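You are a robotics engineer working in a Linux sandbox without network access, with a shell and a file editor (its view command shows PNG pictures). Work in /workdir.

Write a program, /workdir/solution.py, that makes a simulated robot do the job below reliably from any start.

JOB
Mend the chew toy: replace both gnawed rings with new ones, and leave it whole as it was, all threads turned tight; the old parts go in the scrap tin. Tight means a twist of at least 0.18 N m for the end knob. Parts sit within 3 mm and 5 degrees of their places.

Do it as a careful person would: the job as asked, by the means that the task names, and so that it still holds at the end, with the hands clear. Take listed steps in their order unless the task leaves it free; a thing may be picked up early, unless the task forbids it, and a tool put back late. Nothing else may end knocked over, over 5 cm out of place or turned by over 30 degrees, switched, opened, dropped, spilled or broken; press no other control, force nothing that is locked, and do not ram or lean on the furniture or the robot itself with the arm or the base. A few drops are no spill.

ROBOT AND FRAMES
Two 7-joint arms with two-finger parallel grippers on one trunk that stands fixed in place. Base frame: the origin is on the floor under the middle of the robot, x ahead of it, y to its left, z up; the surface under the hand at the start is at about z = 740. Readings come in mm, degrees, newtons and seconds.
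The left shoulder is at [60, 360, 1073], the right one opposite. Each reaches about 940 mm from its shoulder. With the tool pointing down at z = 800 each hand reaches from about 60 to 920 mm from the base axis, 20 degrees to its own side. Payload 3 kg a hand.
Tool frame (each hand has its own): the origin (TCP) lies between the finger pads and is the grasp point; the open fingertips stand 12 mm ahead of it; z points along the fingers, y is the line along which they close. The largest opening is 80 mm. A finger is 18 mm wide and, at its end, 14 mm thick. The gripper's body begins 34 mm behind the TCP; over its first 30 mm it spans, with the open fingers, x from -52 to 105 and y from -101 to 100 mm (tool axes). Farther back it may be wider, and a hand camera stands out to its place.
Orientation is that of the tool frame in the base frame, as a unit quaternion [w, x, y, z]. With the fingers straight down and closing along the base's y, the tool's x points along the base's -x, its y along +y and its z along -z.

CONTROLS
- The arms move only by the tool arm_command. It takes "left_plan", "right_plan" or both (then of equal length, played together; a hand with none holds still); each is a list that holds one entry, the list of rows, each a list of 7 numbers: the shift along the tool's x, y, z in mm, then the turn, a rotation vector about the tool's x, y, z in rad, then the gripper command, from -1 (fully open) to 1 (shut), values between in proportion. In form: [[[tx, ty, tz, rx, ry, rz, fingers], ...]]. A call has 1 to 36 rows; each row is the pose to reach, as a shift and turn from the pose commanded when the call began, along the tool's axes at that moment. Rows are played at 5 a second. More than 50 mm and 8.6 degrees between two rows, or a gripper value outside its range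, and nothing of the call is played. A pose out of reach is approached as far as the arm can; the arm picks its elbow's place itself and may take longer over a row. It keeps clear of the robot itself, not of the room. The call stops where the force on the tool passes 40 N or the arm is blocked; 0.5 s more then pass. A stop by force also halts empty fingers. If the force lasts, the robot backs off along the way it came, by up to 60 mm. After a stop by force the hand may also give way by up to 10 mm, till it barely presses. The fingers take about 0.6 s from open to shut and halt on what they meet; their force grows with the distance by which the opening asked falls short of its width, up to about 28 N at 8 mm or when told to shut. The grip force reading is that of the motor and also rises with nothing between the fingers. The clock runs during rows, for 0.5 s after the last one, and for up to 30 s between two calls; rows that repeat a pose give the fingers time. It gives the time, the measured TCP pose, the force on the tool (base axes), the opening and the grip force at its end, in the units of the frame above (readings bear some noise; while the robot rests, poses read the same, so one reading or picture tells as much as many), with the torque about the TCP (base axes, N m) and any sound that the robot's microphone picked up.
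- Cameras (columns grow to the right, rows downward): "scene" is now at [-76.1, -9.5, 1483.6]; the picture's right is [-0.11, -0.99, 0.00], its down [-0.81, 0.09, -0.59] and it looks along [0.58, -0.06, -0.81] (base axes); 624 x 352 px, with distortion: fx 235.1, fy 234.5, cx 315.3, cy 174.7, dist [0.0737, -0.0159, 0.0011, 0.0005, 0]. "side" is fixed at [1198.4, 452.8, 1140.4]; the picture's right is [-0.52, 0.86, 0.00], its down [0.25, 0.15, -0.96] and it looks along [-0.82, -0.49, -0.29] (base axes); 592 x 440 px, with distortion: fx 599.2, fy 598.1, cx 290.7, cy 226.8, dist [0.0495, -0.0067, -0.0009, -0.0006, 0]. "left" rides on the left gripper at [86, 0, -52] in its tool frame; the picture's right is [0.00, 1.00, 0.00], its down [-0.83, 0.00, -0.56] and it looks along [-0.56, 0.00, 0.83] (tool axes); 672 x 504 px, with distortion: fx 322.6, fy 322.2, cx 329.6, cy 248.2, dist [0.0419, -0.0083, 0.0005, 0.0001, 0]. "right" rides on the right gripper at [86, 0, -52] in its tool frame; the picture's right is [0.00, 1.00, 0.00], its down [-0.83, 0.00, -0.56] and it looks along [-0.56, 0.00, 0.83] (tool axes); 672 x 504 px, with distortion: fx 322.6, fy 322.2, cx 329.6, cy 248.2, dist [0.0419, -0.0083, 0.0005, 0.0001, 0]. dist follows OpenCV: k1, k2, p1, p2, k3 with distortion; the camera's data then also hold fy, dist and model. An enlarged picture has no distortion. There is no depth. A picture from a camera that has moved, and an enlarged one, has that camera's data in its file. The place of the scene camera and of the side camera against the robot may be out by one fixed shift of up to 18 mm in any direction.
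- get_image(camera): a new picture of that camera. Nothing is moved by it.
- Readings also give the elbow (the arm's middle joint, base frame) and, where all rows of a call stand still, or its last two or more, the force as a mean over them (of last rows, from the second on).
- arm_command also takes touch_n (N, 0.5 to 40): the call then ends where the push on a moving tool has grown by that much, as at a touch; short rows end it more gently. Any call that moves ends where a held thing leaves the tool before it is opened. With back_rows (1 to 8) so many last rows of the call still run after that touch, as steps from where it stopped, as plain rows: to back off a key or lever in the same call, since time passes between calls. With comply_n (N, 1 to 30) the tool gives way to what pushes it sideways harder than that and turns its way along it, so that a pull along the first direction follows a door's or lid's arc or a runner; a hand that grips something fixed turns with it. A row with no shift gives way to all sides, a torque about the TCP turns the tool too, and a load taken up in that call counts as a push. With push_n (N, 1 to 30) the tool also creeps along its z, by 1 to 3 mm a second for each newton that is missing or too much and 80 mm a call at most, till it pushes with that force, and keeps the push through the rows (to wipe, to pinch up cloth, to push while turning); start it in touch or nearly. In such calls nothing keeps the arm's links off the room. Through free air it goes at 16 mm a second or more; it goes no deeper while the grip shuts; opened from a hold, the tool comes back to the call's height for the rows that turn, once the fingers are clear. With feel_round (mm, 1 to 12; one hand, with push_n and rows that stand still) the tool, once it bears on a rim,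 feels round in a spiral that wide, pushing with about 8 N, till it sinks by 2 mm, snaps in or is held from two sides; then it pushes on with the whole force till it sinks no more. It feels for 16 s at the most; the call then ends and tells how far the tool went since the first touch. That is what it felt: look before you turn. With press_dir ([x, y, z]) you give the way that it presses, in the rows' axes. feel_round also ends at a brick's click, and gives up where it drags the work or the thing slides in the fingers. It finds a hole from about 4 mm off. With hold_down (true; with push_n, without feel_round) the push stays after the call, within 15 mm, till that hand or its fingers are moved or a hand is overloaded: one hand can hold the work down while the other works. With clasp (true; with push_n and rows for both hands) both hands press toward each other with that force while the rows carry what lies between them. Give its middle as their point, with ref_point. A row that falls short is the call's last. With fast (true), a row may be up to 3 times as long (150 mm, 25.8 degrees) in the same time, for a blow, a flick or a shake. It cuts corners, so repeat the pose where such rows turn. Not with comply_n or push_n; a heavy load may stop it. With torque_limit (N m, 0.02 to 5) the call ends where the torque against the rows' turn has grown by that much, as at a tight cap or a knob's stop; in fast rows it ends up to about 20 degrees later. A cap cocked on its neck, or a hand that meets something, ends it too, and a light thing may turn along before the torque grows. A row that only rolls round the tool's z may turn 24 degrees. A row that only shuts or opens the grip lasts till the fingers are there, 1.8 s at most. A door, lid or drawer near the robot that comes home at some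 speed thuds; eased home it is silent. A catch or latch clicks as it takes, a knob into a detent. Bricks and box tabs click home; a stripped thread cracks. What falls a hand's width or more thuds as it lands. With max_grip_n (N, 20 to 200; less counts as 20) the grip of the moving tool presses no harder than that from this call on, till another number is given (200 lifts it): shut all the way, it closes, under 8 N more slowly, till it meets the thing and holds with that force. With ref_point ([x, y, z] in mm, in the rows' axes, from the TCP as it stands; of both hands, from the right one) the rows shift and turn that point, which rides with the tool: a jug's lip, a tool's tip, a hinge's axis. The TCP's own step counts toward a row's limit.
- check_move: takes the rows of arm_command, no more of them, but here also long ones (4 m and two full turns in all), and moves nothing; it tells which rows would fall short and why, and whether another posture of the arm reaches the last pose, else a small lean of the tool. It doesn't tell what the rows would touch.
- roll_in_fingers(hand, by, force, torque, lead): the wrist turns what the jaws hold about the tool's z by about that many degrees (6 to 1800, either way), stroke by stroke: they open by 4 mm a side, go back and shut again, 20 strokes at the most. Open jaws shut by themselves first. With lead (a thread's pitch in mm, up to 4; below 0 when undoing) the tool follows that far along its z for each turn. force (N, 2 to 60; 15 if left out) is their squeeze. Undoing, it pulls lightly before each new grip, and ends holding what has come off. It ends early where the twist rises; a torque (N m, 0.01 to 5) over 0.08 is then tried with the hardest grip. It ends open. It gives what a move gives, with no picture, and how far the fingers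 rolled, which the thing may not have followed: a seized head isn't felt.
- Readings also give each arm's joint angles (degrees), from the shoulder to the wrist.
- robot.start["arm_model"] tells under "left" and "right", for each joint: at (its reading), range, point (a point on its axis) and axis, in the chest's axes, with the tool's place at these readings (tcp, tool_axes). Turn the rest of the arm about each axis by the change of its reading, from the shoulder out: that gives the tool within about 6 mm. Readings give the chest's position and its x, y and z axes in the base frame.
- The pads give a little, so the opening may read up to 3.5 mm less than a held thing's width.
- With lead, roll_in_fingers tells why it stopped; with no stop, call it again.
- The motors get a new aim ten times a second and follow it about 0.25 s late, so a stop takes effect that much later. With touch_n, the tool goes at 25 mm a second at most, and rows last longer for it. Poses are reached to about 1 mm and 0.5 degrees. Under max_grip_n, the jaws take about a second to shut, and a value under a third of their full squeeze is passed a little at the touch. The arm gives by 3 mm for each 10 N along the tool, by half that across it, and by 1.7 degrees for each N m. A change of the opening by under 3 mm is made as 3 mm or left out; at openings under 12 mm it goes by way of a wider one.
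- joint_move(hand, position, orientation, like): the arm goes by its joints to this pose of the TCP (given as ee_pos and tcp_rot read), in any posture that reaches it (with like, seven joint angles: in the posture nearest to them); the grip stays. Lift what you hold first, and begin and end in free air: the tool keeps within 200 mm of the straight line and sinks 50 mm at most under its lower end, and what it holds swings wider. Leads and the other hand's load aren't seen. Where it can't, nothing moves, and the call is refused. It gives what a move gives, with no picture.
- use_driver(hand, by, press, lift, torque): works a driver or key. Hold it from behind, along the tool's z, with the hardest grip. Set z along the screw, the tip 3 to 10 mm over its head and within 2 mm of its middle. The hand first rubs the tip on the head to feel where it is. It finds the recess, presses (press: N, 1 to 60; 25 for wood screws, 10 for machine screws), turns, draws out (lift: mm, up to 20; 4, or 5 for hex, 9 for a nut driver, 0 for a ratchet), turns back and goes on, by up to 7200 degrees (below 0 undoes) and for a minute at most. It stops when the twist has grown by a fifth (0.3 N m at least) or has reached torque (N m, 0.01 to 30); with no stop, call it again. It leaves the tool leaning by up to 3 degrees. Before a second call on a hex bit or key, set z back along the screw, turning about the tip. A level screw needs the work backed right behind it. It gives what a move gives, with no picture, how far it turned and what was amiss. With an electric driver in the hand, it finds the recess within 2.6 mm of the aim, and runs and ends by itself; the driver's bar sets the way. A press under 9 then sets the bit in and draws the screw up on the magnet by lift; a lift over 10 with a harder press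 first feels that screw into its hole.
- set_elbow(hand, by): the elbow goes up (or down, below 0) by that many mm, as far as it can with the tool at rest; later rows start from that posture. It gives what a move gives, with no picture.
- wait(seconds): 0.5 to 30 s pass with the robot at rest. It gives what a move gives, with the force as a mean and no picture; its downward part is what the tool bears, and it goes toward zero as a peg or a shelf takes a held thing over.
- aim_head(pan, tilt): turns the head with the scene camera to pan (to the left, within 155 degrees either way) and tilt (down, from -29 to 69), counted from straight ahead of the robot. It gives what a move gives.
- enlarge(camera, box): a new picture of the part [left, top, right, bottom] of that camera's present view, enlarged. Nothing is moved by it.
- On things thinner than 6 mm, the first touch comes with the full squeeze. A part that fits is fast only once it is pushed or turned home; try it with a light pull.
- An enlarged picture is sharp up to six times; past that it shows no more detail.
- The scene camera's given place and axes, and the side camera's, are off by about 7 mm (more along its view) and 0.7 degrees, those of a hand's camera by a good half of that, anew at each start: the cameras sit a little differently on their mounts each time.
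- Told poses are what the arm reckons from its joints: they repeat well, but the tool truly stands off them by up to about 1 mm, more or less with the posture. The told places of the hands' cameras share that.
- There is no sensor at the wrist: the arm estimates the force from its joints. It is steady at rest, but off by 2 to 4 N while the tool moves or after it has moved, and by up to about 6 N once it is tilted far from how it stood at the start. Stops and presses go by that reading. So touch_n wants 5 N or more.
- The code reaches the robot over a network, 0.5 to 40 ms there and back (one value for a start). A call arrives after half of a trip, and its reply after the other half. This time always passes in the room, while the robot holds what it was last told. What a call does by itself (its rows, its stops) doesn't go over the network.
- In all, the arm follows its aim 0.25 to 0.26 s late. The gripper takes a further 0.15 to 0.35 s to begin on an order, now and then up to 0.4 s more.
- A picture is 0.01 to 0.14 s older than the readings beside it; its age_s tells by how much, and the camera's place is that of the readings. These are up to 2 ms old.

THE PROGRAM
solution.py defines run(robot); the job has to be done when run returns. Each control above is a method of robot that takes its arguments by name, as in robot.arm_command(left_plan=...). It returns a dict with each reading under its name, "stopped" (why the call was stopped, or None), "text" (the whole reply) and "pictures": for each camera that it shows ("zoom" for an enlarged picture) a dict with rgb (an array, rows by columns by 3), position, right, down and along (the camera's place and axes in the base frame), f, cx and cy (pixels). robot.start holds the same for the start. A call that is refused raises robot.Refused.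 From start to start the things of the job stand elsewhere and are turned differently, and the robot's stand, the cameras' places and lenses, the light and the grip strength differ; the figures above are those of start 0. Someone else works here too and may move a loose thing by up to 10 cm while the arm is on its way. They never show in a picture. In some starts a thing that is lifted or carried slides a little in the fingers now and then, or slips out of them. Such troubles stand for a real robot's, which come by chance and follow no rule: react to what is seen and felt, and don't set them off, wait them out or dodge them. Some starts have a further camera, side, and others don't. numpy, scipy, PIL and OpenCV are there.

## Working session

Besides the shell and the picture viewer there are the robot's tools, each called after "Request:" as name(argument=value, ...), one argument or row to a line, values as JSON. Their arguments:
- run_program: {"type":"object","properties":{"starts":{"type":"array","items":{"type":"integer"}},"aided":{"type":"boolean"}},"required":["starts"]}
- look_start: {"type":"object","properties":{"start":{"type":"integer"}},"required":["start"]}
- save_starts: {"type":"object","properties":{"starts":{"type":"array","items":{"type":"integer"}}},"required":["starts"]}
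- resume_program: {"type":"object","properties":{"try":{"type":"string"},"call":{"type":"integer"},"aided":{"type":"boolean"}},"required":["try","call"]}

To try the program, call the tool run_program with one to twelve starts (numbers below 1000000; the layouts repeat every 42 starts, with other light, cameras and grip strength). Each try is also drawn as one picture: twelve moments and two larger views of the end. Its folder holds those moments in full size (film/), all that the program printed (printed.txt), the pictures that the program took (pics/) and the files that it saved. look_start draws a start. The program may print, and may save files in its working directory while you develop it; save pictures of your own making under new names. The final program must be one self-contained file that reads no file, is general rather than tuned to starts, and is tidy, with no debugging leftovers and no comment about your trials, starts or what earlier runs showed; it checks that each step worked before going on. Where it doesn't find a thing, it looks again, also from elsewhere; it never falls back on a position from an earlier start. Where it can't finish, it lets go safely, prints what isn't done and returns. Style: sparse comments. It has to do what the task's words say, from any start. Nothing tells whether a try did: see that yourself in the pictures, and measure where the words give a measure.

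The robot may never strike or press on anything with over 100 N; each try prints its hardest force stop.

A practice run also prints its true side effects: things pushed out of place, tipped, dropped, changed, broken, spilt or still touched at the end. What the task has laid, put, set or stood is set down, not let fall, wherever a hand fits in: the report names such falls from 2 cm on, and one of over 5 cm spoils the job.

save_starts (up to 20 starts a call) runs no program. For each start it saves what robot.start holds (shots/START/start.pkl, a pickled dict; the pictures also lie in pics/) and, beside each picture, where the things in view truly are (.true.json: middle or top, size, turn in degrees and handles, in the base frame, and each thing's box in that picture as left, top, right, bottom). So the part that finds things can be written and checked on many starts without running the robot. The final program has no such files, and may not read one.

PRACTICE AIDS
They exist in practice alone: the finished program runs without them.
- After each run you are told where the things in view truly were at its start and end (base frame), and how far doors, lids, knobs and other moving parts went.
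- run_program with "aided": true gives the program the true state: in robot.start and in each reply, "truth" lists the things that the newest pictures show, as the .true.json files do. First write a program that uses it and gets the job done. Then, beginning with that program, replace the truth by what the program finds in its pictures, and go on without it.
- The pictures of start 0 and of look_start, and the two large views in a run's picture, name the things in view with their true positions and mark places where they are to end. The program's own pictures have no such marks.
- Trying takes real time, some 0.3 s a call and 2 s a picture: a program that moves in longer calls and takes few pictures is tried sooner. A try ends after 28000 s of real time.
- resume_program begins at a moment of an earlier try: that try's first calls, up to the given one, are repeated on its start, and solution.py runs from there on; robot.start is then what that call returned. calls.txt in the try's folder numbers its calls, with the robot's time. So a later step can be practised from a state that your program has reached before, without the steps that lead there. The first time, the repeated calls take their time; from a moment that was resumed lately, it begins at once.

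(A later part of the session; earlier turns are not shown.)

```bash
cd /workdir && ls -la . src ex && cat src/a_kin.py
```

```text
.:
total 84
drwxr-xr-x  9 agent agent  4096 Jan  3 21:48 .
drwxr-xr-x 22 root  root   4096 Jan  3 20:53 ..
drwxr-xr-x  2 agent agent  4096 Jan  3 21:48 ex
-rwxr-xr-x  1 agent agent    79 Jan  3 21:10 last.sh
-rw-r--r--  1 agent agent   338 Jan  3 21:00 m.py
-rw-r--r--  1 agent agent   786 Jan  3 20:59 mont.py
drwxr-xr-x  2 agent agent  4096 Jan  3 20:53 pics
drwxr-xr-x 19 agent agent  4096 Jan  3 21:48 runs
drwxr-xr-x 46 agent agent  4096 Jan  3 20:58 shots
-rw-r--r--  1 agent agent 21522 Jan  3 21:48 solution.py
drwxr-xr-x  2 agent agent  4096 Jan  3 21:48 src
drwxr-xr-x  3 agent agent  4096 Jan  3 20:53 start0
-rw-r--r--  1 agent agent   974 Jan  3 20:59 summ.py
-rw-r--r--  1 agent agent  2164 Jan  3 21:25 t.py
drwxr-xr-x  2 agent agent  4096 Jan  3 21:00 v

ex:
total 56
drwxr-xr-x 2 agent agent 4096 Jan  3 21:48 .
drwxr-xr-x 9 agent agent 4096 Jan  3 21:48 ..
-rw-r--r-- 1 agent agent 2222 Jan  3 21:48 dbg.py
-rw-r--r-- 1 agent agent  656 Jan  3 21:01 e1.py
-rw-r--r-- 1 agent agent  746 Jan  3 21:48 e10.py
-rw-r--r-- 1 agent agent  882 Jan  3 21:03 e2.py
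-rw-r--r-- 1 agent agent  833 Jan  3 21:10 e3.py
-rw-r--r-- 1 agent agent 1148 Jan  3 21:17 e4.py
-rw-r--r-- 1 agent agent  429 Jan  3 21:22 e5.py
-rw-r--r-- 1 agent agent  838 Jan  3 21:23 e6.py
-rw-r--r-- 1 agent agent 1027 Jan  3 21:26 e7.py
-rw-r--r-- 1 agent agent  800 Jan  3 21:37 e8.py
-rw-r--r-- 1 agent agent 1661 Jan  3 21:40 e9.py
-rw-r--r-- 1 agent agent 3400 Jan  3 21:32 lib.py

src:
total 28
drwxr-xr-x 2 agent agent  4096 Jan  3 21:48 .
drwxr-xr-x 9 agent agent  4096 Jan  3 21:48 ..
-rw-r--r-- 1 agent agent  7929 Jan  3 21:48 a_kin.py
-rw-r--r-- 1 agent agent 10625 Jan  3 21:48 b_move.py
"""Mend the chew toy: swap its two gnawed rings for new ones and screw the end knob tight."""
import itertools

import cv2
import numpy as np
from scipy import ndimage
from scipy.optimize import least_squares
from scipy.spatial.transform import Rotation

HANDS = ('left', 'right')
UP = np.array([0.0, 0.0, 1.0])
TABLE_GUESS = 740.0
SIDE_LIMIT = 800.0

LEAFLET_WIDTH = 420.0
LEAFLET_SLOPE = np.array([0.0, -153.0, 265.0])  # from the sheet's lower edge to its upper one
TIN_SIZE = np.array([100.0, 140.0, 22.0])


# ---------------------------------------------------------------- geometry

def norm(v):
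    return np.linalg.norm(v, axis=-1)


def unit(v):
    return v / norm(v)[..., None]


def wrap(angle, period=360.0):
    return (angle + period / 2) % period - period / 2


def bearing(v):
    return np.degrees(np.arctan2(v[..., 1], v[..., 0]))


def toward(angle):
    a = np.radians(angle)
    return np.stack([np.cos(a), np.sin(a), np.zeros_like(a)], -1)


def at(xy, z):
    return np.array([xy[0], xy[1], z], float)


def spin(axis, angle):
    """Rotation matrices about one axis, for any array of angles in degrees."""
    a = np.radians(np.asarray(angle, float))[..., None, None]
    k = np.array([[0, -axis[2], axis[1]], [axis[2], 0, -axis[0]], [-axis[1], axis[0], 0]])
    return np.eye(3) + np.sin(a) * k + (1 - np.cos(a)) * (k @ k)


def tool_axes(heading, tilt):
    """Fingers leaning by tilt toward the heading, jaws level, the camera on the heading's side."""
    return spin(UP, heading) @ spin([0, 1, 0], -tilt) @ np.diag([1.0, -1.0, -1.0])


def apply(rot, v):
    return (rot @ v[..., None])[..., 0]


def angle_about(axis, u, v):
    return np.degrees(np.arctan2(np.cross(u, v) @ axis, (u * v).sum(-1) - (u @ axis) * (v @ axis)))


def two_angles(outer, inner, u, v, branch):
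    """Angles about two crossing axes that take u to v; NaN where there are none."""
    c, side = outer @ inner, np.cross(outer, inner)
    a = (v @ outer - c * (u @ inner)) / (1 - c * c)
    b = (u @ inner - c * (v @ outer)) / (1 - c * c)
    g = np.sqrt(((v * v).sum(-1) - a * a - b * b - 2 * a * b * c) / (side @ side))
    mid = a[..., None] * outer + b[..., None] * inner + branch * g[..., None] * side
    return angle_about(outer, mid, v), angle_about(inner, u, mid)


# ---------------------------------------------------------------- arm model

class Arm:
    """Kinematics of one arm in the base frame, and balls that cover its links."""

    def __init__(self, model, chest, chest_axes):
        frame = np.array(chest_axes).T
        self.zero = np.array(model['at'])
        self.low, self.high = np.array(model['range']).T
        self.point = np.array(model['point']) @ frame.T + chest
        self.axis = unit(np.array(model['axis']) @ frame.T)
        self.tcp = frame @ model['tcp'] + chest
        self.rot = Rotation.from_matrix(frame @ np.array(model['tool_axes']).T).as_matrix()
        self.shoulder = self.point[1]
        balls = self.link_balls() + [(6, self.tcp + self.rot @ c, r) for c, r in self.hand_balls()]
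        self.link, self.centre, self.radius = (np.array(column) for column in zip(*balls))

    def link_balls(self):
        shoulder, upper, elbow, wrist = self.point[1:5]
        pin, fore, knuckle = self.axis[3], self.axis[4], self.axis[5]
        fore = fore * np.sign(fore @ (wrist - elbow))
        balls = [(1, shoulder + k * self.axis[1], 62) for k in (-70, 0, 70)]
        balls += [(2, shoulder + k * (upper - shoulder), 63) for k in (0.35, 0.55, 0.75)]
        balls += [(2, elbow + k * pin, 58) for k in (-58, 0, 58)]
        balls += [(3, wrist - k * fore, 60) for k in (320, 270, 220)]
        balls += [(4, wrist - k * fore + s * knuckle, r)
                  for k, s, r in ((180, 45, 48), (130, 78, 36), (90, 86, 36), (50, 90, 38), (0, 82, 52), (0, 35, 52))]
        return balls + [(5, wrist - 5 * knuckle, 52)]

    @staticmethod
    def hand_balls():
        balls = [((0, 0, z), 49) for z in (-245, -205, -170, -140)]
        balls += [((x, 62, -120), 28) for x in (-12, 12)] + [((0, -80, -105), 24)]
        balls += [((0, y, -78), 30) for y in range(-75, 76, 30)]
        balls += [((0, y, -54), 24) for y in range(-80, 81, 20)]
        balls += [((-38, y, z), 17) for y in (-8, 8) for z in (-54, -72)]
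        return balls + [((58, 0, -78), 12), ((90, 0, -60), 22)]

    def chain(self, q):
        q = np.atleast_2d(q)
        rot, shift = np.broadcast_to(np.eye(3), (len(q), 3, 3)), np.zeros((len(q), 3))
        rots, shifts = [], []
        for j in range(7):
            step = spin(self.axis[j], q[:, j] - self.zero[j])
            shift = shift + apply(rot, self.point[j] - step @ self.point[j])
            rot = rot @ step
            rots.append(rot)
            shifts.append(shift)
        return np.stack(rots, 1), np.stack(shifts, 1)

    def forward(self, q):
        """TCP places, tool axes and ball centres for an array of postures."""
        rots, shifts = self.chain(q)
        balls = np.concatenate([(rots[:, j] @ self.centre[self.link == j].T).transpose(0, 2, 1) + shifts[:, j, None]
                                for j in range(1, 7)], 1)
        return rots[:, 6] @ self.tcp + shifts[:, 6], rots[:, 6] @ self.rot, balls

    def follow(self, q, pos, rot):
        """The postures that straight tool moves to these poses lead to, and which of them get there."""
        for _ in range(7):
            rots, shifts = self.chain(q)
            tcp = rots[:, 6] @ self.tcp + shifts[:, 6]
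            turn = Rotation.from_matrix(rot @ (rots[:, 6] @ self.rot).transpose(0, 2, 1)).as_rotvec()
            miss = np.concatenate([(pos - tcp) / 1000, turn], 1)
            axes = apply(rots, self.axis)
            jac = np.concatenate([np.cross(axes, tcp[:, None] - apply(rots, self.point) - shifts) / 1000, axes], 2)
            step = np.degrees(jac @ np.linalg.solve(jac.transpose(0, 2, 1) @ jac + 1e-5 * np.eye(6), miss[..., None]))
            size = np.abs(step).max(1)
            q = q + step[..., 0] * np.minimum(1, 15 / (size + 1e-9))
            if size.max() < 0.01:
                break
        return q, np.abs(miss).max(1) < 0.002

    def joint_room(self, q):
        return np.minimum(q - self.low, self.high - q).min(-1)

    def postures(self, pos, rot):
        """The distinct postures that reach a pose, found for a sweep of the last joint."""
        last = np.arange(self.low[6] + 2, self.high[6] - 2, 0.7)
        axis, shoulder, elbow, wrist = self.axis, self.shoulder, self.point[3], self.point[4]
        whole = rot @ self.rot.T
        back = whole @ spin(axis[6], self.zero[6] - last)
        reach = pos + whole @ (self.point[6] - self.tcp) + back @ (wrist - self.point[6]) - shoulder
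        a, b = wrist - elbow, shoulder - elbow
        now = angle_about(axis[3], a, b)
        found = []
        with np.errstate(invalid='ignore'):
            inner = np.degrees(np.arccos((a @ a + b @ b - norm(reach) ** 2) / (2 * norm(a) * norm(b))))
            t4 = now - np.sign(now) * inner
            seen = spin(axis[3], -t4) @ b - a
            for branch in (1, -1):
                t5, t6 = two_angles(axis[4], axis[5], -apply(back.transpose(0, 2, 1), reach), seen, branch)
                ok = np.isfinite(t5)
                rest = back[ok] @ spin(axis[5], -t6[ok]) @ spin(axis[4], -t5[ok]) @ spin(axis[3], -t4[ok])
                for other in (1, -1):
                    t1, t2 = two_angles(axis[0], axis[1], axis[2], rest @ axis[2], other)
                    t3 = angle_about(axis[2], axis[3], spin(axis[1], -t2) @ spin(axis[0], -t1) @ rest @ axis[3])
                    found.append(np.stack([t1, t2, t3, t4[ok], t5[ok], t6[ok], last[ok] - self.zero[6]], 1))
        middle = (self.low + self.high) / 2
        q = middle + wrap(np.concatenate(found) + self.zero - middle)
        q = q[self.joint_room(q) > 2]
        return q[np.unique(np.round(q[:, [0, 2, 4]] / 14), axis=0, return_index=True)[1]]
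```

```bash
cd /workdir && cat src/b_move.py && cat ex/dbg.py ex/e10.py && cat summ.py mont.py m.py last.sh
```

```text
# ---------------------------------------------------------------- obstacles

class Unfinished(Exception):
    """A step could not be done."""


class Room:
    """What the arms have to keep clear of."""

    def __init__(self):
        self.table = TABLE_GUESS
        self.leaflet = None
        self.tin = None
        self.posts = {}

    def leaflet_gap(self, p):
        foot, yaw = self.leaflet
        d = (p - at(foot, self.table)) @ spin(UP, yaw)
        beyond = np.maximum(np.abs(d[..., 0]) - LEAFLET_WIDTH / 2, 0)
        top = LEAFLET_SLOPE[1:]
        gaps = []
        for low in (np.zeros(2), np.array([top[0], 0])):
            k = np.clip((d[..., 1:] - low) @ (top - low) / norm(top - low) ** 2, 0, 1)
            gaps.append(norm(d[..., 1:] - low - k[..., None] * (top - low)))
        return np.hypot(beyond, np.minimum(*gaps))

    def tin_gap(self, p):
        d = (p - at(self.tin[0], self.table)) @ spin(UP, self.tin[1])
        return norm(np.maximum(np.abs(d) - TIN_SIZE * [0.5, 0.5, 1], 0))

    def gap(self, p, skip=()):
        """Distance of points from the nearest thing that stands on the table."""
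        if self.leaflet is None:
            return p[..., 2] - self.table - LEAFLET_SLOPE[2]
        gaps = [self.leaflet_gap(p)]
        if self.tin is not None and 'tin' not in skip:
            gaps.append(self.tin_gap(p))
        for name, (xy, radius, height) in self.posts.items():
            if name not in skip:
                gaps.append(np.hypot(np.maximum(norm(p[..., :2] - xy) - radius, 0),
                                     np.maximum(p[..., 2] - self.table - height, 0)))
        return np.min(gaps, 0)


# ---------------------------------------------------------------- one hand

class Hand:
    """Plans and runs the moves of one arm."""

    def __init__(self, link, room, name):
        start = link.robot.start
        self.link, self.room, self.name = link, room, name
        self.arm = Arm(start['arm_model'][name], np.array(start['chest position']), start['chest axes'])
        self.other = None
        self.opening = self.width
        self.load = []
        self.aim = self.pose
        self.lens = np.zeros(6)

    def reading(self, key):
        return np.array(self.link.state[f'{self.name}_{key}'], float)

    @property
    def pose(self):
        return self.reading('ee_pos'), Rotation.from_quat(np.roll(self.reading('tcp_rot'), -1)).as_matrix()

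    @property
    def joints(self):
        return self.reading('joint angles')

    @property
    def width(self):
        return float(self.reading('gripper_width'))

    def balls(self, q):
        """Centres and radii of the balls round the arm, then those round the fingers and their load."""
        pos, rot, body = self.arm.forward(q)
        half = self.opening / 2
        tips = [((0, side * (half + y), z), 11) for side in (1, -1) for y, z in ((7, 4), (14, -14), (20, -28))]
        centres, radii = (np.array(column, float) for column in zip(*tips, *self.load))
        return (body, self.arm.radius), (pos[:, None] + centres @ rot.transpose(0, 2, 1), radii)

    def clearance(self, q, skip=(), other=None):
        """Room round each posture. What is skipped may be neared by the gripper, not by the arm."""
        (body, radius), (tips, tip_radius) = self.balls(q)
        hand = self.arm.link == 6
        height = body[..., 2] - radius - self.room.table
        gaps = [self.room.gap(body[:, ~hand]) - radius[~hand],
                self.room.gap(body[:, hand], skip) - radius[hand] + 10,
                self.room.gap(tips, skip) - tip_radius + 10,
                height[:, ~hand] + 10,
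                np.hypot(body[..., 0] + 90, body[..., 1]) - radius - 90,
                SIDE_LIMIT - np.abs(body[..., 1]) - radius]
        if 'table' not in skip:
            gaps += [height[:, hand] + 10, tips[..., 2] - tip_radius - self.room.table + 10]
        if 'other' not in skip:
            theirs = self.other.arm.forward(self.other.joints if other is None else other)[2][0]
            square = (body ** 2).sum(-1)[..., None] + (theirs ** 2).sum(-1) - 2 * body @ theirs.T
            apart = np.sqrt(np.maximum(square, 0)) - self.other.arm.radius
            gaps.append(apart.min(-1) - radius - 10)
        return np.concatenate(gaps, 1).min(1)

    def strain(self, q, skip=(), other=None):
        """How near postures come to a collision, a joint's end or the full stretch; 100 and more is too near."""
        gap, room = self.clearance(q, skip, other), self.arm.joint_room(q)
        cost = (12 * np.clip(1 - gap / 70, 0, None) ** 3 + 6 * np.clip(1 - room / 25, 0, None) ** 2
                + 6 * np.clip((60 - q[:, 3]) / 25, 0, None) ** 2
                + (np.abs(q[:, [0, 1, 2, 4]]) / [110, 130, 110, 130]) ** 2 @ np.ones(4))
        return cost + 100 * ((gap < 2) | (room < 3) | (q[:, 3] < 34))

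    def plan(self, paths, skip=(), other=None, extra=0.0):
        """The best of several tool paths of equal length, as (cost, index, postures), or None."""
        starts = [self.arm.postures(*path[0]) for path in paths]
        which = np.repeat(np.arange(len(paths)), [len(s) for s in starts])
        if not len(which):
            return None
        trail, worst = np.concatenate(starts)[:, None], np.zeros(len(which))
        for poses in zip(*paths):
            pos, rot = (np.array(column)[which] for column in zip(*poses))
            q, reached = self.arm.follow(trail[:, -1], pos, rot)
            worst = np.maximum(worst, self.strain(q, skip, other))
            keep = reached & (worst < 100)
            if not keep.any():
                return None
            trail, worst, which = np.concatenate([trail, q[:, None]], 1)[keep], worst[keep], which[keep]
        cost = worst + norm(trail[:, 1] - self.joints) / 90 + np.broadcast_to(extra, len(paths))[which]
        best = cost.argmin()
        return cost[best], which[best], trail[best, 1:]

    def route(self, goal):
        """Postures that lead clear of everything to the goal."""
        start = self.joints
        margin = min(35, self.clearance(np.array([start, goal])).min() - 4)

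        def line(a, b):
            return np.linspace(a, b, int(np.abs(b - a).max() / 2) + 2)

        def free(a, b):
            return self.clearance(line(a, b)).min() >= margin

        if free(start, goal):
            return [goal]
        rng = np.random.default_rng(0)
        ends = np.array([start, goal])
        pos, rot, _ = self.arm.forward(ends)
        for rise in (40, 90, 160):
            inward = unit((self.arm.shoulder - pos) * [1, 1, 0])
            ends, _ = self.arm.follow(ends, pos + rise * (UP + 0.1 * inward), rot)
            if self.arm.joint_room(ends).min() > 3 and free(start, ends[0]) and free(*ends) and free(ends[1], goal):
                return [*ends, goal]
        near, far = [], []
        for spread in np.linspace(8, 70, 400):
            via = start + rng.uniform() * (goal - start) + rng.normal(0, spread, 7)
            if self.strain(via[None])[0] >= 100:
                continue
            first, second = free(start, via), free(via, goal)
            if first and second:
                return [via, goal]
            near += [via] * first
            far += [via] * second
        for a, b in sorted(itertools.product(near, far), key=lambda pair: norm(pair[0] - pair[1]))[:300]:
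            if free(a, b):
                return [a, b, goal]
        raise Unfinished(f'no clear way for the {self.name} arm')

    def travel(self, goal):
        """Goes to a posture in short joint moves, so that the arm stays on the checked way."""
        for _ in range(3):
            try:
                for via in self.route(goal):
                    steps = int(np.abs(via - self.joints).max() / 50) + 1
                    for q in np.linspace(self.joints, via, steps + 1)[1:]:
                        self.joint_move(q)
                return
            except self.link.robot.Refused:
                self.move(self.pose[0] + 25 * UP)
        raise Unfinished(f'the {self.name} arm was refused its way')

    def joint_move(self, q):
        pos, rot, _ = self.arm.forward(q)
        quat = np.roll(Rotation.from_matrix(rot[0]).as_quat(), 1)
        reply = self.link.call('joint_move', hand=self.name, position=pos[0].tolist(),
                               orientation=quat.tolist(), like=q.tolist())
        self.aim = self.pose if reply['stopped'] else (pos[0], rot[0])

    def play(self, poses, **options):
        """Plays tool poses as rows and returns why the call stopped, if it did."""
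        for first in range(0, len(poses), 36):
            origin, axes = self.aim
            chunk = poses[first:first + 36]
            rows = [[*((pos - origin) @ axes).tolist(), *Rotation.from_matrix(axes.T @ rot).as_rotvec().tolist(),
                     float(np.clip(1 - self.opening / 40, -1, 1))] for pos, rot in chunk]
            reply = self.link.call('arm_command', **{f'{self.name}_plan': [rows]}, **options)
            stopped = reply['stopped'] or ('out of reach' if 'out of reach' in reply['text'] else None)
            self.aim = self.pose if stopped else chunk[-1]
            if stopped:
                return stopped
        return None

    def move(self, pos, rot=None, step=25.0, turn=7.0, **options):
        """A straight move of the tool, by so many mm and degrees a row."""
        origin, axes = self.aim
        twist = Rotation.from_matrix(axes.T @ (axes if rot is None else rot)).as_rotvec()
        count = int(max(norm(pos - origin) / step, np.degrees(norm(twist)) / turn)) + 1
        return self.play([(origin + k * (pos - origin), axes @ Rotation.from_rotvec(k * twist).as_matrix())
                          for k in np.arange(1, count + 1) / count], **options)

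    def settle(self, pos, rot, step=25.0):
        """A straight move, then a correction for what the readings say is missing."""
        stopped = self.move(pos, rot, step)
        for _ in range(2):
            miss = pos - self.pose[0]
            if stopped or norm(miss) < 0.5:
                break
            stopped = self.move(self.aim[0] + np.clip(0.8 * miss, -2, 2))
        return stopped

    def grip(self, opening):
        self.opening = opening
        self.play([self.aim] * 2)
        return self.width


class Link:
    """The robot's calls and its newest readings."""

    def __init__(self, robot):
        self.robot, self.state = robot, robot.start

    def call(self, control, **arguments):
        reply = getattr(self.robot, control)(**arguments)
        if 'clock' in reply:
            self.state = reply
        return reply


import os, pickle, time
np.set_printoptions(precision=1, suppress=True, linewidth=220)
_LOG=open('log.txt','w') if 'runs' in os.getcwd() else None
START=int(os.getcwd().split('start')[-1]) if _LOG else -1
def log(*a):
    print(*a,file=_LOG,flush=True)
def _call(self,control,**k):
    try: r=getattr(self.robot,control)(**k)
    except self.robot.Refused as e:
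        log('   REFUSED',control,e); raise
    self.n=getattr(self,'n',0)+1
    if 'clock' in r: self.state=r
    if r.get('truth'): self.truth=r['truth']
    extra=[l for l in r['text'].split('\n') if not l.startswith(('clock','left_','right_','chest','head','left joints','right joints','taken','stops so far','hardest press','stopped in')) and 'times; it' not in l]
    if extra or r['stopped']: log('   #',self.n,control,'|',r['stopped'],'|',extra)
    if control=='joint_move':
        d=np.abs(np.array(r[k['hand']+'_joint angles'])-k['like']).max()
        if d>6: log('   #',self.n,'posture off by',round(d),np.array(k['like']),r[k['hand']+'_joint angles'])
    return r
Link.call=_call
def true_room(room,T):
    for t in T:
        if t['name']=='leaflet':
            yaw=wrap(t['yaw']+180); room.leaflet=((np.array(t['centre'])+96.5*toward(yaw+90))[:2],yaw)
        if t['name']=='scrap': room.tin=(np.array(t['top'][:2]),t['yaw'])
        if 'axle' in t['name']: room.posts['toy']=(np.array(t['centre'][:2]),29,130)
    for i,t in enumerate([t for t in T if 'new' in t['name']]): room.posts[f'new{i}']=(np.array(t['centre'][:2]),23,14)
def tr(link,*names,cam='scene'):
    if cam: link.call('get_image',camera=cam)
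    log('      ',' | '.join(f"{t['name'][:6]} {[int(v) for v in t['centre']]} y{int(t['yaw'])} t{t['tilt']}" for t in getattr(link,'truth',[]) if 'centre' in t and any(n in t['name'] for n in names)))
def st(h,tag=''):
    log(tag,'#',h.link.n,'t',h.link.state['clock'],'p',h.pose[0],'aim',h.aim[0],'F',h.reading('contact_force'),'w',h.width,'gf',h.reading('gripper_force'),'j',h.joints)
def setup(robot):
    link=Link(robot); room=Room(); H={n:Hand(link,room,n) for n in HANDS}
    H['left'].other=H['right']; H['right'].other=H['left']
    if 'truth' in robot.start: true_room(room,robot.start['truth'])
    return link,room,H
def run(robot):
    link,room,H=setup(robot); h=H['left']
    W={0:(45,44),84:(43,42),126:(41,0)}[START]
    for name,w in zip(['new0','new1'],W):
        xy=room.posts[name][0]
        paths=[[(at(xy,z+16.2)-3*toward(hd),tool_axes(hd,48)) for z in (800,740)] for hd in range(-180,180,10)]
        t=time.time(); c,i,qs=h.plan(paths,skip=(name,'table')); log('plan',c,i*10-180,qs,time.time()-t)
        h.travel(qs[0]); st(h)
        p,R=paths[i][1]
        h.grip(56); h.settle(p,R,10)
        h.grip(w); st(h,f'grip {w}')
        h.move(p+60*UP,step=15); tr(link,'new',cam='left')
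        link.call('wait',seconds=20); tr(link,'new',cam='left'); st(h)
        h.move(p+UP,step=10); h.grip(60); tr(link,'new',cam='left')
        h.move(p+60*UP)
import json,glob,pickle
def things(s):
    T=[];seen=set()
    for f in sorted(glob.glob(f'shots/{s}/pics/*.true.json')):
        for t in json.load(open(f))['things']:
            k=(t['name'],tuple(t.get('centre',t.get('top'))))
            if k not in seen: seen.add(k);T.append(t)
    return T
if __name__=='__main__':
  for s in range(44):
    T=things(s)
    st=pickle.load(open(f'shots/{s}/start.pkl','rb'))
    ax=[t for t in T if 'axle' in t['name']][0]
    stack=sorted([t for t in T if 'centre' in t and abs(t['centre'][0]-ax['centre'][0])<3 and abs(t['centre'][1]-ax['centre'][1])<3],key=lambda t:t['foot_top_z'][0])
    print(s,'toy',[int(v) for v in ax['centre'][:2]],'z',int(ax['foot_top_z'][0]),' '.join(f"{t['name'][:3]}{int(t['size'][0])}x{int(t['size'][2])}" for t in stack))
    print('    ',' | '.join(f"{t['name'][:14]} {[int(v) for v in t['centre'][:2]]} {[int(v) for v in t['size']]} {int(t['yaw'])}" for t in T if t not in stack and 'centre' in t))
import pickle,numpy as np,cv2,sys
def mont(ims,cols,path,scale=1):
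    h=max(i.shape[0] for i in ims);w=max(i.shape[1] for i in ims)
    rows=-(-len(ims)//cols)
    M=np.zeros((rows*h,cols*w,3),np.uint8)
    for k,i in enumerate(ims): M[k//cols*h:k//cols*h+i.shape[0],k%cols*w:k%cols*w+i.shape[1]]=i
    if scale!=1: M=cv2.resize(M,None,fx=scale,fy=scale,interpolation=cv2.INTER_AREA if scale<1 else cv2.INTER_CUBIC)
    cv2.imwrite(path,M[:,:,::-1])
if __name__=='__main__':
    for cam in ['scene','side']:
        ims=[]
        for s in range(9):
            st=pickle.load(open(f'shots/{s}/start.pkl','rb'))
            im=st['pictures'][cam]['rgb'].copy()
            cv2.putText(im,str(s),(5,20),0,0.7,(255,255,0),2)
            ims.append(im)
        mont(ims,3,f'v/{cam}.jpg')
import sys,cv2,os
from mont import mont
out,cols,scale=sys.argv[1],int(sys.argv[2]),float(sys.argv[3])
ims=[]
for f in sys.argv[4:]:
    im=cv2.imread(f)[:,:,::-1].copy()
    cv2.putText(im,f.split('/')[1][:14]+' '+os.path.basename(f)[:-4] if f.count('/')>1 else f,(5,18),0,0.55,(255,255,0),2)
    ims.append(im)
mont(ims,cols,out,scale)
#!/bin/bash
cat $(ls -d /workdir/runs/* | tail -${1:-1} | head -1)/printed.txt
```

View /workdir/start0/pics/000_scene.png

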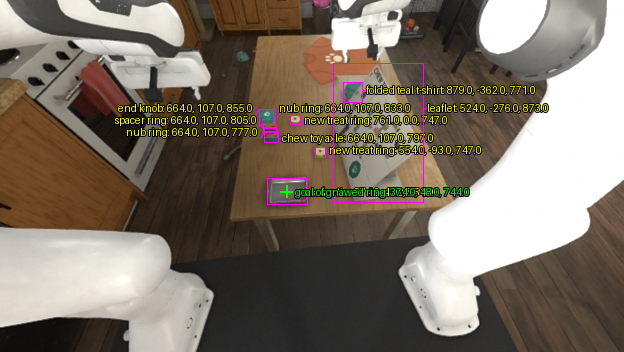

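View /workdir/start0/pics/000_side.png

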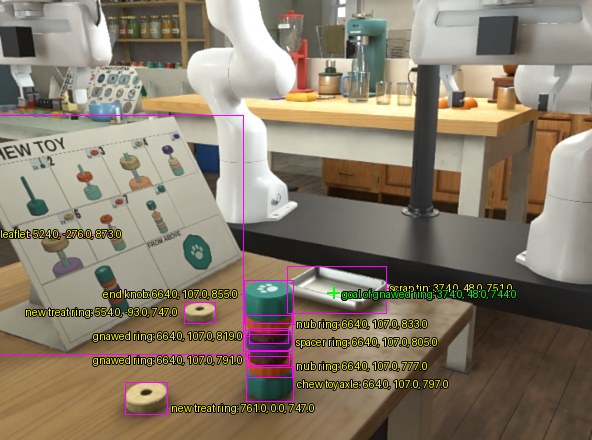

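View /workdir/start0/pics/000_left.png

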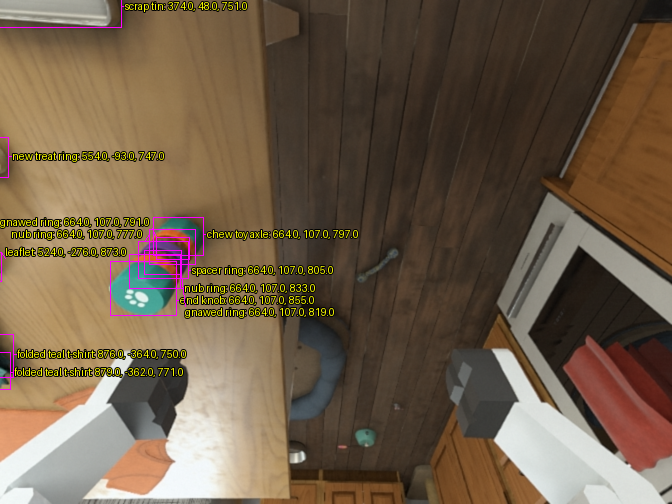

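```bash
cd /workdir && python3 summ.py | cut -c1-330 | head -100; ls runs; ls runs/016*; cat runs/016*/printed.txt | head -40
```

```text
0 toy [664, 107] z 740 che57x114 nub54x14 gna46x14 spa54x14 gna46x14 nub54x14 end57x30
     new treat ring [554, -93] [46, 46, 14] -56 | new treat ring [761, 0] [46, 46, 14] -151 | leaflet [524, -276] [420, 193, 265] -178 | folded teal t- [879, -362] [189, 229, 21] -1 | folded teal t- [876, -364] [189, 229, 21] -4 | scrap tin [374, 48] [100, 140, 22] 177
1 toy [657, 1] z 740 che57x114 nub54x14 gna46x14 spa54x14 gna46x14 nub54x14 end57x30
     new treat ring [468, 21] [46, 46, 14] 82 | new treat ring [734, -103] [46, 46, 14] -156 | leaflet [486, -345] [420, 193, 265] 178 | scrap tin [565, -129] [100, 140, 22] 110
2 toy [666, -34] z 740 che57x114 nub54x14 gna46x14 spa54x14 gna46x14 nub54x14 end57x30
     new treat ring [694, 110] [46, 46, 14] 116 | new treat ring [884, -85] [46, 46, 14] -1 | leaflet [483, -229] [420, 193, 265] 169 | scrap tin [416, 79] [100, 140, 22] 165 | folded teal t- [824, -428] [189, 229, 21] -13
3 toy [580, 87] z 740 che57x114 nub54x14 gna46x14 spa54x14 gna46x14 nub54x14 end57x30
     new treat ring [544, -23] [46, 46, 14] 146 | new treat ring [768, -120] [46, 46, 14] 65 | leaflet [575, -307] [420, 193, 265] -172 | scrap tin [373, -25] [100, 140, 22] -171
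4 toy [549, -120] z 740 che57x114 nub54x14 gna46x14 spa54x14 gna46x14 nub54x14 end57x30
     new treat ring [661, -172] [46, 46, 14] 7 | new treat ring [723, -37] [46, 46, 14] -137 | leaflet [483, -402] [420, 193, 265] -175 | scrap tin [321, -79] [100, 140, 22] 179
5 toy [544, 116] z 740 che57x114 nub54x14 gna46x14 spa54x14 gna46x14 nub54x14 end57x30
     new treat ring [717, 61] [46, 46, 14] -61 | new treat ring [873, 77] [46, 46, 14] 33 | leaflet [477, -162] [420, 193, 265] 177 | scrap tin [316, 66] [100, 140, 22] -177
6 toy [743, 90] z 740 che57x114 nub54x14 gna46x14 spa54x14 gna46x14 nub54x14 end57x30
     new treat ring [615, -5] [46, 46, 14] 54 | new treat ring [801, 197] [46, 46, 14] -25 | leaflet [620, -239] [420, 193, 265] -178 | scrap tin [457, 73] [100, 140, 22] 179
7 toy [775, 242] z 740 che57x114 nub54x14 gna46x14 spa54x14 gna46x14 nub54x14 end57x30
     new treat ring [641, 69] [46, 46, 14] 99 | new treat ring [672, 167] [46, 46, 14] 35 | leaflet [515, -158] [420, 193, 265] 177 | scrap tin [503, 110] [100, 140, 22] -26
8 toy [616, -38] z 740 che57x114 nub54x14 gna46x14 spa54x14 gna46x14 nub54x14 end57x30
     new treat ring [772, -100] [46, 46, 14] 27 | new treat ring [534, -213] [46, 46, 14] -115 | leaflet [451, -395] [420, 193, 265] 169 | folded teal t- [796, -516] [189, 229, 21] -5
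9 toy [535, -68] z 740 che57x114 nub54x14 gna46x14 spa54x14 gna46x14 nub54x14 end57x30
     new treat ring [638, 37] [46, 46, 14] -115 | new treat ring [877, -84] [46, 46, 14] -74 | leaflet [529, -256] [420, 193, 265] -177 | scrap tin [391, 26] [100, 140, 22] 175
10 toy [630, 126] z 740 che57x114 nub54x14 gna46x14 spa54x14 gna46x14 nub54x14 end57x30
     new treat ring [863, 45] [46, 46, 14] 168 | new treat ring [490, -22] [46, 46, 14] 101 | leaflet [547, -206] [420, 193, 265] -169 | scrap tin [327, 18] [100, 140, 22] -166
11 toy [643, -197] z 740 che57x114 nub54x14 gna46x14 spa54x14 gna46x14 nub54x14 end57x30
     new treat ring [841, -105] [46, 46, 14] -102 | new treat ring [841, -223] [46, 46, 14] -161 | leaflet [556, -376] [420, 193, 265] 167 | scrap tin [442, -80] [100, 140, 22] 168
12 toy [687, -88] z 740 che57x114 nub54x14 gna46x14 spa54x14 gna46x14 nub54x14 end57x30
     new treat ring [500, -24] [46, 46, 14] -49 | new treat ring [826, -146] [46, 46, 14] 148 | leaflet [488, -247] [420, 193, 265] 177 | scrap tin [319, -28] [100, 140, 22] 178
13 toy [757, 74] z 740 che57x114 nub54x14 gna46x14 spa54x14 gna46x14 nub54x14 end57x30
     new treat ring [641, 108] [46, 46, 14] -152 | new treat ring [671, -34] [46, 46, 14] -5 | leaflet [602, -230] [420, 193, 265] -165
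14 toy [690, -37] z 740 che57x114 nub54x14 gna46x14 spa54x14 gna46x14 nub54x14 end57x30
     new treat ring [770, 129] [46, 46, 14] -70 | new treat ring [846, -25] [46, 46, 14] -155 | leaflet [588, -260] [420, 193, 265] -167 | scrap tin [582, -60] [100, 140, 22] 15
15 toy [500, 91] z 740 che57x114 nub54x14 gna46x14 spa54x14 gna46x14 nub54x14 end57x30
     new treat ring [830, 353] [46, 46, 14] 18 | new treat ring [646, 219] [46, 46, 14] 153 | leaflet [716, -170] [420, 193, 265] -149 | scrap tin [400, -26] [100, 140, 22] -142
16 toy [712, -38] z 740 che57x114 nub54x14 gna46x14 spa54x14 gna46x14 nub54x14 end57x30
     new treat ring [818, -83] [46, 46, 14] 16 | new treat ring [688, 134] [46, 46, 14] -74 | leaflet [485, -244] [420, 193, 265] 167 | scrap tin [534, 47] [100, 140, 22] -100 | folded teal t- [823, -409] [189, 229, 21] -12
17 toy [712, 35] z 740 che57x114 nub54x14 gna46x14 spa54x14 gna46x14 nub54x14 end57x30
     new treat ring [663, 108] [46, 46, 14] -95 | new treat ring [795, 101] [46, 46, 14] 17 | leaflet [696, -196] [420, 193, 265] -145 | scrap tin [406, -35] [100, 140, 22] -148
18 toy [601, 19] z 740 che57x114 nub54x14 gna46x14 spa54x14 gna46x14 nub54x14 end57x30
     new treat ring [912, 194] [46, 46, 14] 108 | new treat ring [659, 131] [46, 46, 14] -44 | leaflet [599, -148] [420, 193, 265] -179 | scrap tin [416, 105] [100, 140, 22] -176
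19 toy [769, 138] z 740 che57x114 nub54x14 gna46x14 spa54x14 gna46x14 nub54x14 end57x30
     new treat ring [841, 205] [46, 46, 14] 134 | new treat ring [535, -90] [46, 46, 14] 6 | leaflet [725, -306] [420, 193, 265] -150 | scrap tin [646, 67] [100, 140, 22] -152
20 toy [573, -268] z 740 che57x114 nub54x14 gna46x14 spa54x14 gna46x14 nub54x14 end57x30
     new treat ring [705, -273] [46, 46, 14] 139 | new treat ring [582, -157] [46, 46, 14] 96 | leaflet [504, -479] [420, 193, 265] 166 | scrap tin [417, -148] [100, 140, 22] 170
21 toy [665, 51] z 740 che57x114 nub54x14 gna46x14 spa54x14 gna46x14 nub54x14 end57x30
     new treat ring [774, 219] [46, 46, 14] 34 | new treat ring [837, 337] [46, 46, 14] -110 | leaflet [628, -156] [420, 193, 265] -164 | scrap tin [394, 101] [100, 140, 22] -167
22 toy [624, -136] z 740 che57x114 nub54x14 gna46x14 spa54x14 gna46x14 nub54x14 end57x30
     new treat ring [766, -158] [46, 46, 14] 92 | new treat ring [890, -179] [46, 46, 14] -64 | leaflet [553, -348] [420, 193, 265] 165 | scrap tin [453, -32] [100, 140, 22] 170
23 toy [621, -2] z 740 che57x114 nub54x14 gna46x14 spa54x14 gna46x14 nub54x14 end57x30
     new treat ring [688, 66] [46, 46, 14] 177 | new treat ring [772, -40] [46, 46, 14] -140 | leaflet [656, -227] [420, 193, 265] -168 | scrap tin [462, 37] [100, 140, 22] -170
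24 toy [662, 37] z 740 che57x114 nub54x14 gna46x14 spa54x14 gna46x14 nub54x14 end57x30
     new treat ring [844, -26] [46, 46, 14] -142 | new treat ring [561, -21] [46, 46, 14] -75 | leaflet [499, -240] [420, 193, 265] 176 | scrap tin [354, 16] [100, 140, 22] -180
25 toy [700, 35] z 740 che57x114 nub54x14 gna46x14 spa54x14 gna46x14 nub54x14 end57x30
     new treat ring [702, 121] [46, 46, 14] 174 | new treat ring [857, -57] [46, 46, 14] -99 | leaflet [483, -318] [420, 193, 265] -177 | scrap tin [491, -38] [100, 140, 22] 66 | folded teal t- [842, -415] [189, 229, 21] -1 | folded teal t- [839, -417] [189, 229, 21] -4
26 toy [592, 104] z 740 che57x114 nub54x14 gna46x14 spa54x14 gna46x14 nub54x14 end57x30
     new treat ring [526, -57] [46, 46, 14] -150 | new treat ring [762, -94] [46, 46, 14] 50 | leaflet [502, -232] [420, 193, 265] 174 | scrap tin [356, 46] [100, 140, 22] 174
27 toy [536, -7] z 740 che57x114 nub54x14 gna46x14 spa54x14 gna46x14 nub54x14 end57x30
     new treat ring [720, -38] [46, 46, 14] 88 | new treat ring [640, -49] [46, 46, 14] 111 | leaflet [509, -250] [420, 193, 265] 171 | scrap tin [423, 64] [100, 140, 22] 165 | folded teal t- [828, -445] [189, 229, 21] -14 | folded teal t- [825, -446] [189, 229, 21] -16
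28 toy [522, -7] z 740 che57x114 nub54x14 gna46x14 spa54x14 gna46x14 nub54x14 end57x30
     new treat ring [452, 90] [46, 46, 14] 164 | new treat ring [848, 12] [46, 46, 14] -18 | leaflet [496, -256] [420, 193, 265] -173 | scrap tin [303, -6] [100, 140, 22] -174
29 toy [528, 209] z 740 che57x114 nub54x14 gna46x14 spa54x14 gna46x14 nub54x14 end57x30
     new treat ring [664, 161] [46, 46, 14] -175 | new treat ring [592, 133] [46, 46, 14] 162 | leaflet [600, -101] [420, 193, 265] -163 | scrap tin [371, 147] [100, 140, 22] -165
30 toy [504, -67] z 740 che57x114 nub54x14 gna46x14 spa54x14 gna46x14 nub54x14 end57x30
     new treat ring [827, 149] [46, 46, 14] 161 | new treat ring [622, -10] [46, 46, 14] 87 | leaflet [587, -247] [420, 193, 265] -169 | scrap tin [381, -17] [100, 140, 22] -171
31 toy [693, 91] z 740 che57x114 nub54x14 gna46x14 spa54x14 gna46x14 nub54x14 end57x30
     new treat ring [702, -27] [46, 46, 14] -15 | new treat ring [732, -104] [46, 46, 14] 128 | leaflet [526, -343] [420, 193, 265] -171 | scrap tin [570, -106] [100, 140, 22] -17
32 toy [597, 108] z 740 che57x114 nub54x14 gna46x14 spa54x14 gna46x14 nub54x14 end57x30
     new treat ring [827, 116] [46, 46, 14] -5 | new treat ring [700, 65] [46, 46, 14] 147 | leaflet [487, -178] [420, 193, 265] -169
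33 toy [563, -81] z 740 che57x114 nub54x14 gna46x14 spa54x14 gna46x14 nub54x14 end57x30
     new treat ring [655, -150] [46, 46, 14] -116 | new treat ring [702, -47] [46, 46, 14] -102 | leaflet [457, -417] [420, 193, 265] -174 | scrap tin [316, -122] [100, 140, 22] 177 | folded teal t- [815, -540] [189, 229, 21] -2 | folded teal t- [812, -541] [189, 229, 21] -5
34 toy [582, -77] z 740 che57x114 nub54x14 gna46x14 spa54x14 gna46x14 nub54x14 end57x30
     new treat ring [747, -58] [46, 46, 14] -167 | new treat ring [532, -179] [46, 46, 14] 122 | leaflet [505, -334] [420, 193, 265] 175 | scrap tin [369, -47] [100, 140, 22] 178
35 toy [553, -175] z 740 che57x114 nub54x14 gna46x14 spa54x14 gna46x14 nub54x14 end57x30
     new treat ring [694, -134] [46, 46, 14] -95 | new treat ring [822, -191] [46, 46, 14] -129 | leaflet [469, -403] [420, 193, 265] -180 | scrap tin [332, -132] [100, 140, 22] 176
36 toy [637, 145] z 740 che57x114 nub54x14 gna46x14 spa54x14 gna46x14 nub54x14 end57x30
     new treat ring [682, 39] [46, 46, 14] -172 | new treat ring [746, 86] [46, 46, 14] -137 | leaflet [572, -143] [420, 193, 265] -175 | scrap tin [389, 103] [100, 140, 22] -171
37 toy [554, 20] z 740 che57x114 nub54x14 gna46x14 spa54x14 gna46x14 nub54x14 end57x30
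     new treat ring [856, -105] [46, 46, 14] -45 | new treat ring [697, -36] [46, 46, 14] -99 | leaflet [506, -247] [420, 193, 265] -179
38 toy [601, -37] z 740 che57x114 nub54x14 gna46x14 spa54x14 gna46x14 nub54x14 end57x30
     new treat ring [890, -97] [46, 46, 14] -39 | new treat ring [691, 2] [46, 46, 14] -161 | leaflet [557, -344] [420, 193, 265] 176 | scrap tin [418, -26] [100, 140, 22] 173
39 toy [574, 150] z 740 che57x114 nub54x14 gna46x14 spa54x14 gna46x14 nub54x14 end57x30
     new treat ring [801, 9] [46, 46, 14] -42 | new treat ring [703, 63] [46, 46, 14] 147 | leaflet [587, -173] [420, 193, 265] -173 | scrap tin [378, 121] [100, 140, 22] -174 | folded teal t- [940, -207] [189, 229, 21] 8 | folded teal t- [937, -209] [189, 229, 21] 5
40 toy [674, -137] z 740 che57x114 nub54x14 gna46x14 spa54x14 gna46x14 nub54x14 end57x30
     new treat ring [809, -110] [46, 46, 14] 72 | new treat ring [698, 54] [46, 46, 14] -38 | leaflet [479, -286] [420, 193, 265] 176 | scrap tin [512, -15] [100, 140, 22] -87
41 toy [808, -137] z 740 che57x114 nub54x14 gna46x14 spa54x14 gna46x14 nub54x14 end57x30
     new treat ring [606, -63] [46, 46, 14] -64 | new treat ring [687, -119] [46, 46, 14] -41 | leaflet [562, -354] [420, 193, 265] -180 | scrap tin [397, -95] [100, 140, 22] -178
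42 toy [664, 107] z 740 che57x114 nub54x14 gna46x14 spa54x14 gna46x14 nub54x14 end57x30
     new treat ring [554, -93] [46, 46, 14] -56 | new treat ring [761, 0] [46, 46, 14] -151 | leaflet [524, -276] [420, 193, 265] -178 | folded teal t- [879, -362] [189, 229, 21] -1 | folded teal t- [876, -364] [189, 229, 21] -4 | scrap tin [374, 48] [100, 140, 22] 177
43 toy [657, 1] z 740 che57x114 nub54x14 gna46x14 spa54x14 gna46x14 nub54x14 end57x30
     new treat ring [468, 21] [46, 46, 14] 82 | new treat ring [734, -103] [46, 46, 14] -156 | leaflet [486, -345] [420, 193, 265] 178 | scrap tin [565, -129] [100, 140, 22] 110
004_start0
005_start0
006_start0
007_start0
008_start0
009_start0
010_start0
011_start0
012_start0
013_start0
014_start0
015_start0
015_start42
015_start84
016_start0
016_start126
016_start84
runs/016_start0:
calls.txt
film
film.png
log.txt
pics
printed.txt
solution.py

runs/016_start126:
calls.txt
film
film.png
log.txt
pics
printed.txt
solution.py

runs/016_start84:
calls.txt
film
film.png
log.txt
pics
printed.txt
solution.py
Traceback (most recent call last):
  File "solution.py", line 461, in run
    h.travel(qs[0]); st(h)
    ~~~~~~~~^^^^^^^
  File "solution.py", line 350, in travel
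    for via in self.route(goal):
               ~~~~~~~~~~^^^^^^
  File "solution.py", line 339, in route
    near += [via] * first
            ~~~~~~^~~~~~~
TypeError: can't multiply sequence by non-int of type 'numpy.bool'
Traceback (most recent call last):
  File "solution.py", line 461, in run
    h.travel(qs[0]); st(h)
    ~~~~~~~~^^^^^^^
  File "solution.py", line 350, in travel
    for via in self.route(goal):
               ~~~~~~~~~~^^^^^^
  File "solution.py", line 339, in route
    near += [via] * first
            ~~~~~~^~~~~~~
TypeError: can't multiply sequence by non-int of type 'numpy.bool'
Traceback (most recent call last):
  File "solution.py", line 461, in run
    h.travel(qs[0]); st(h)
    ~~~~~~~~^^^^^^^
  File "solution.py", line 350, in travel
    for via in self.route(goal):
```

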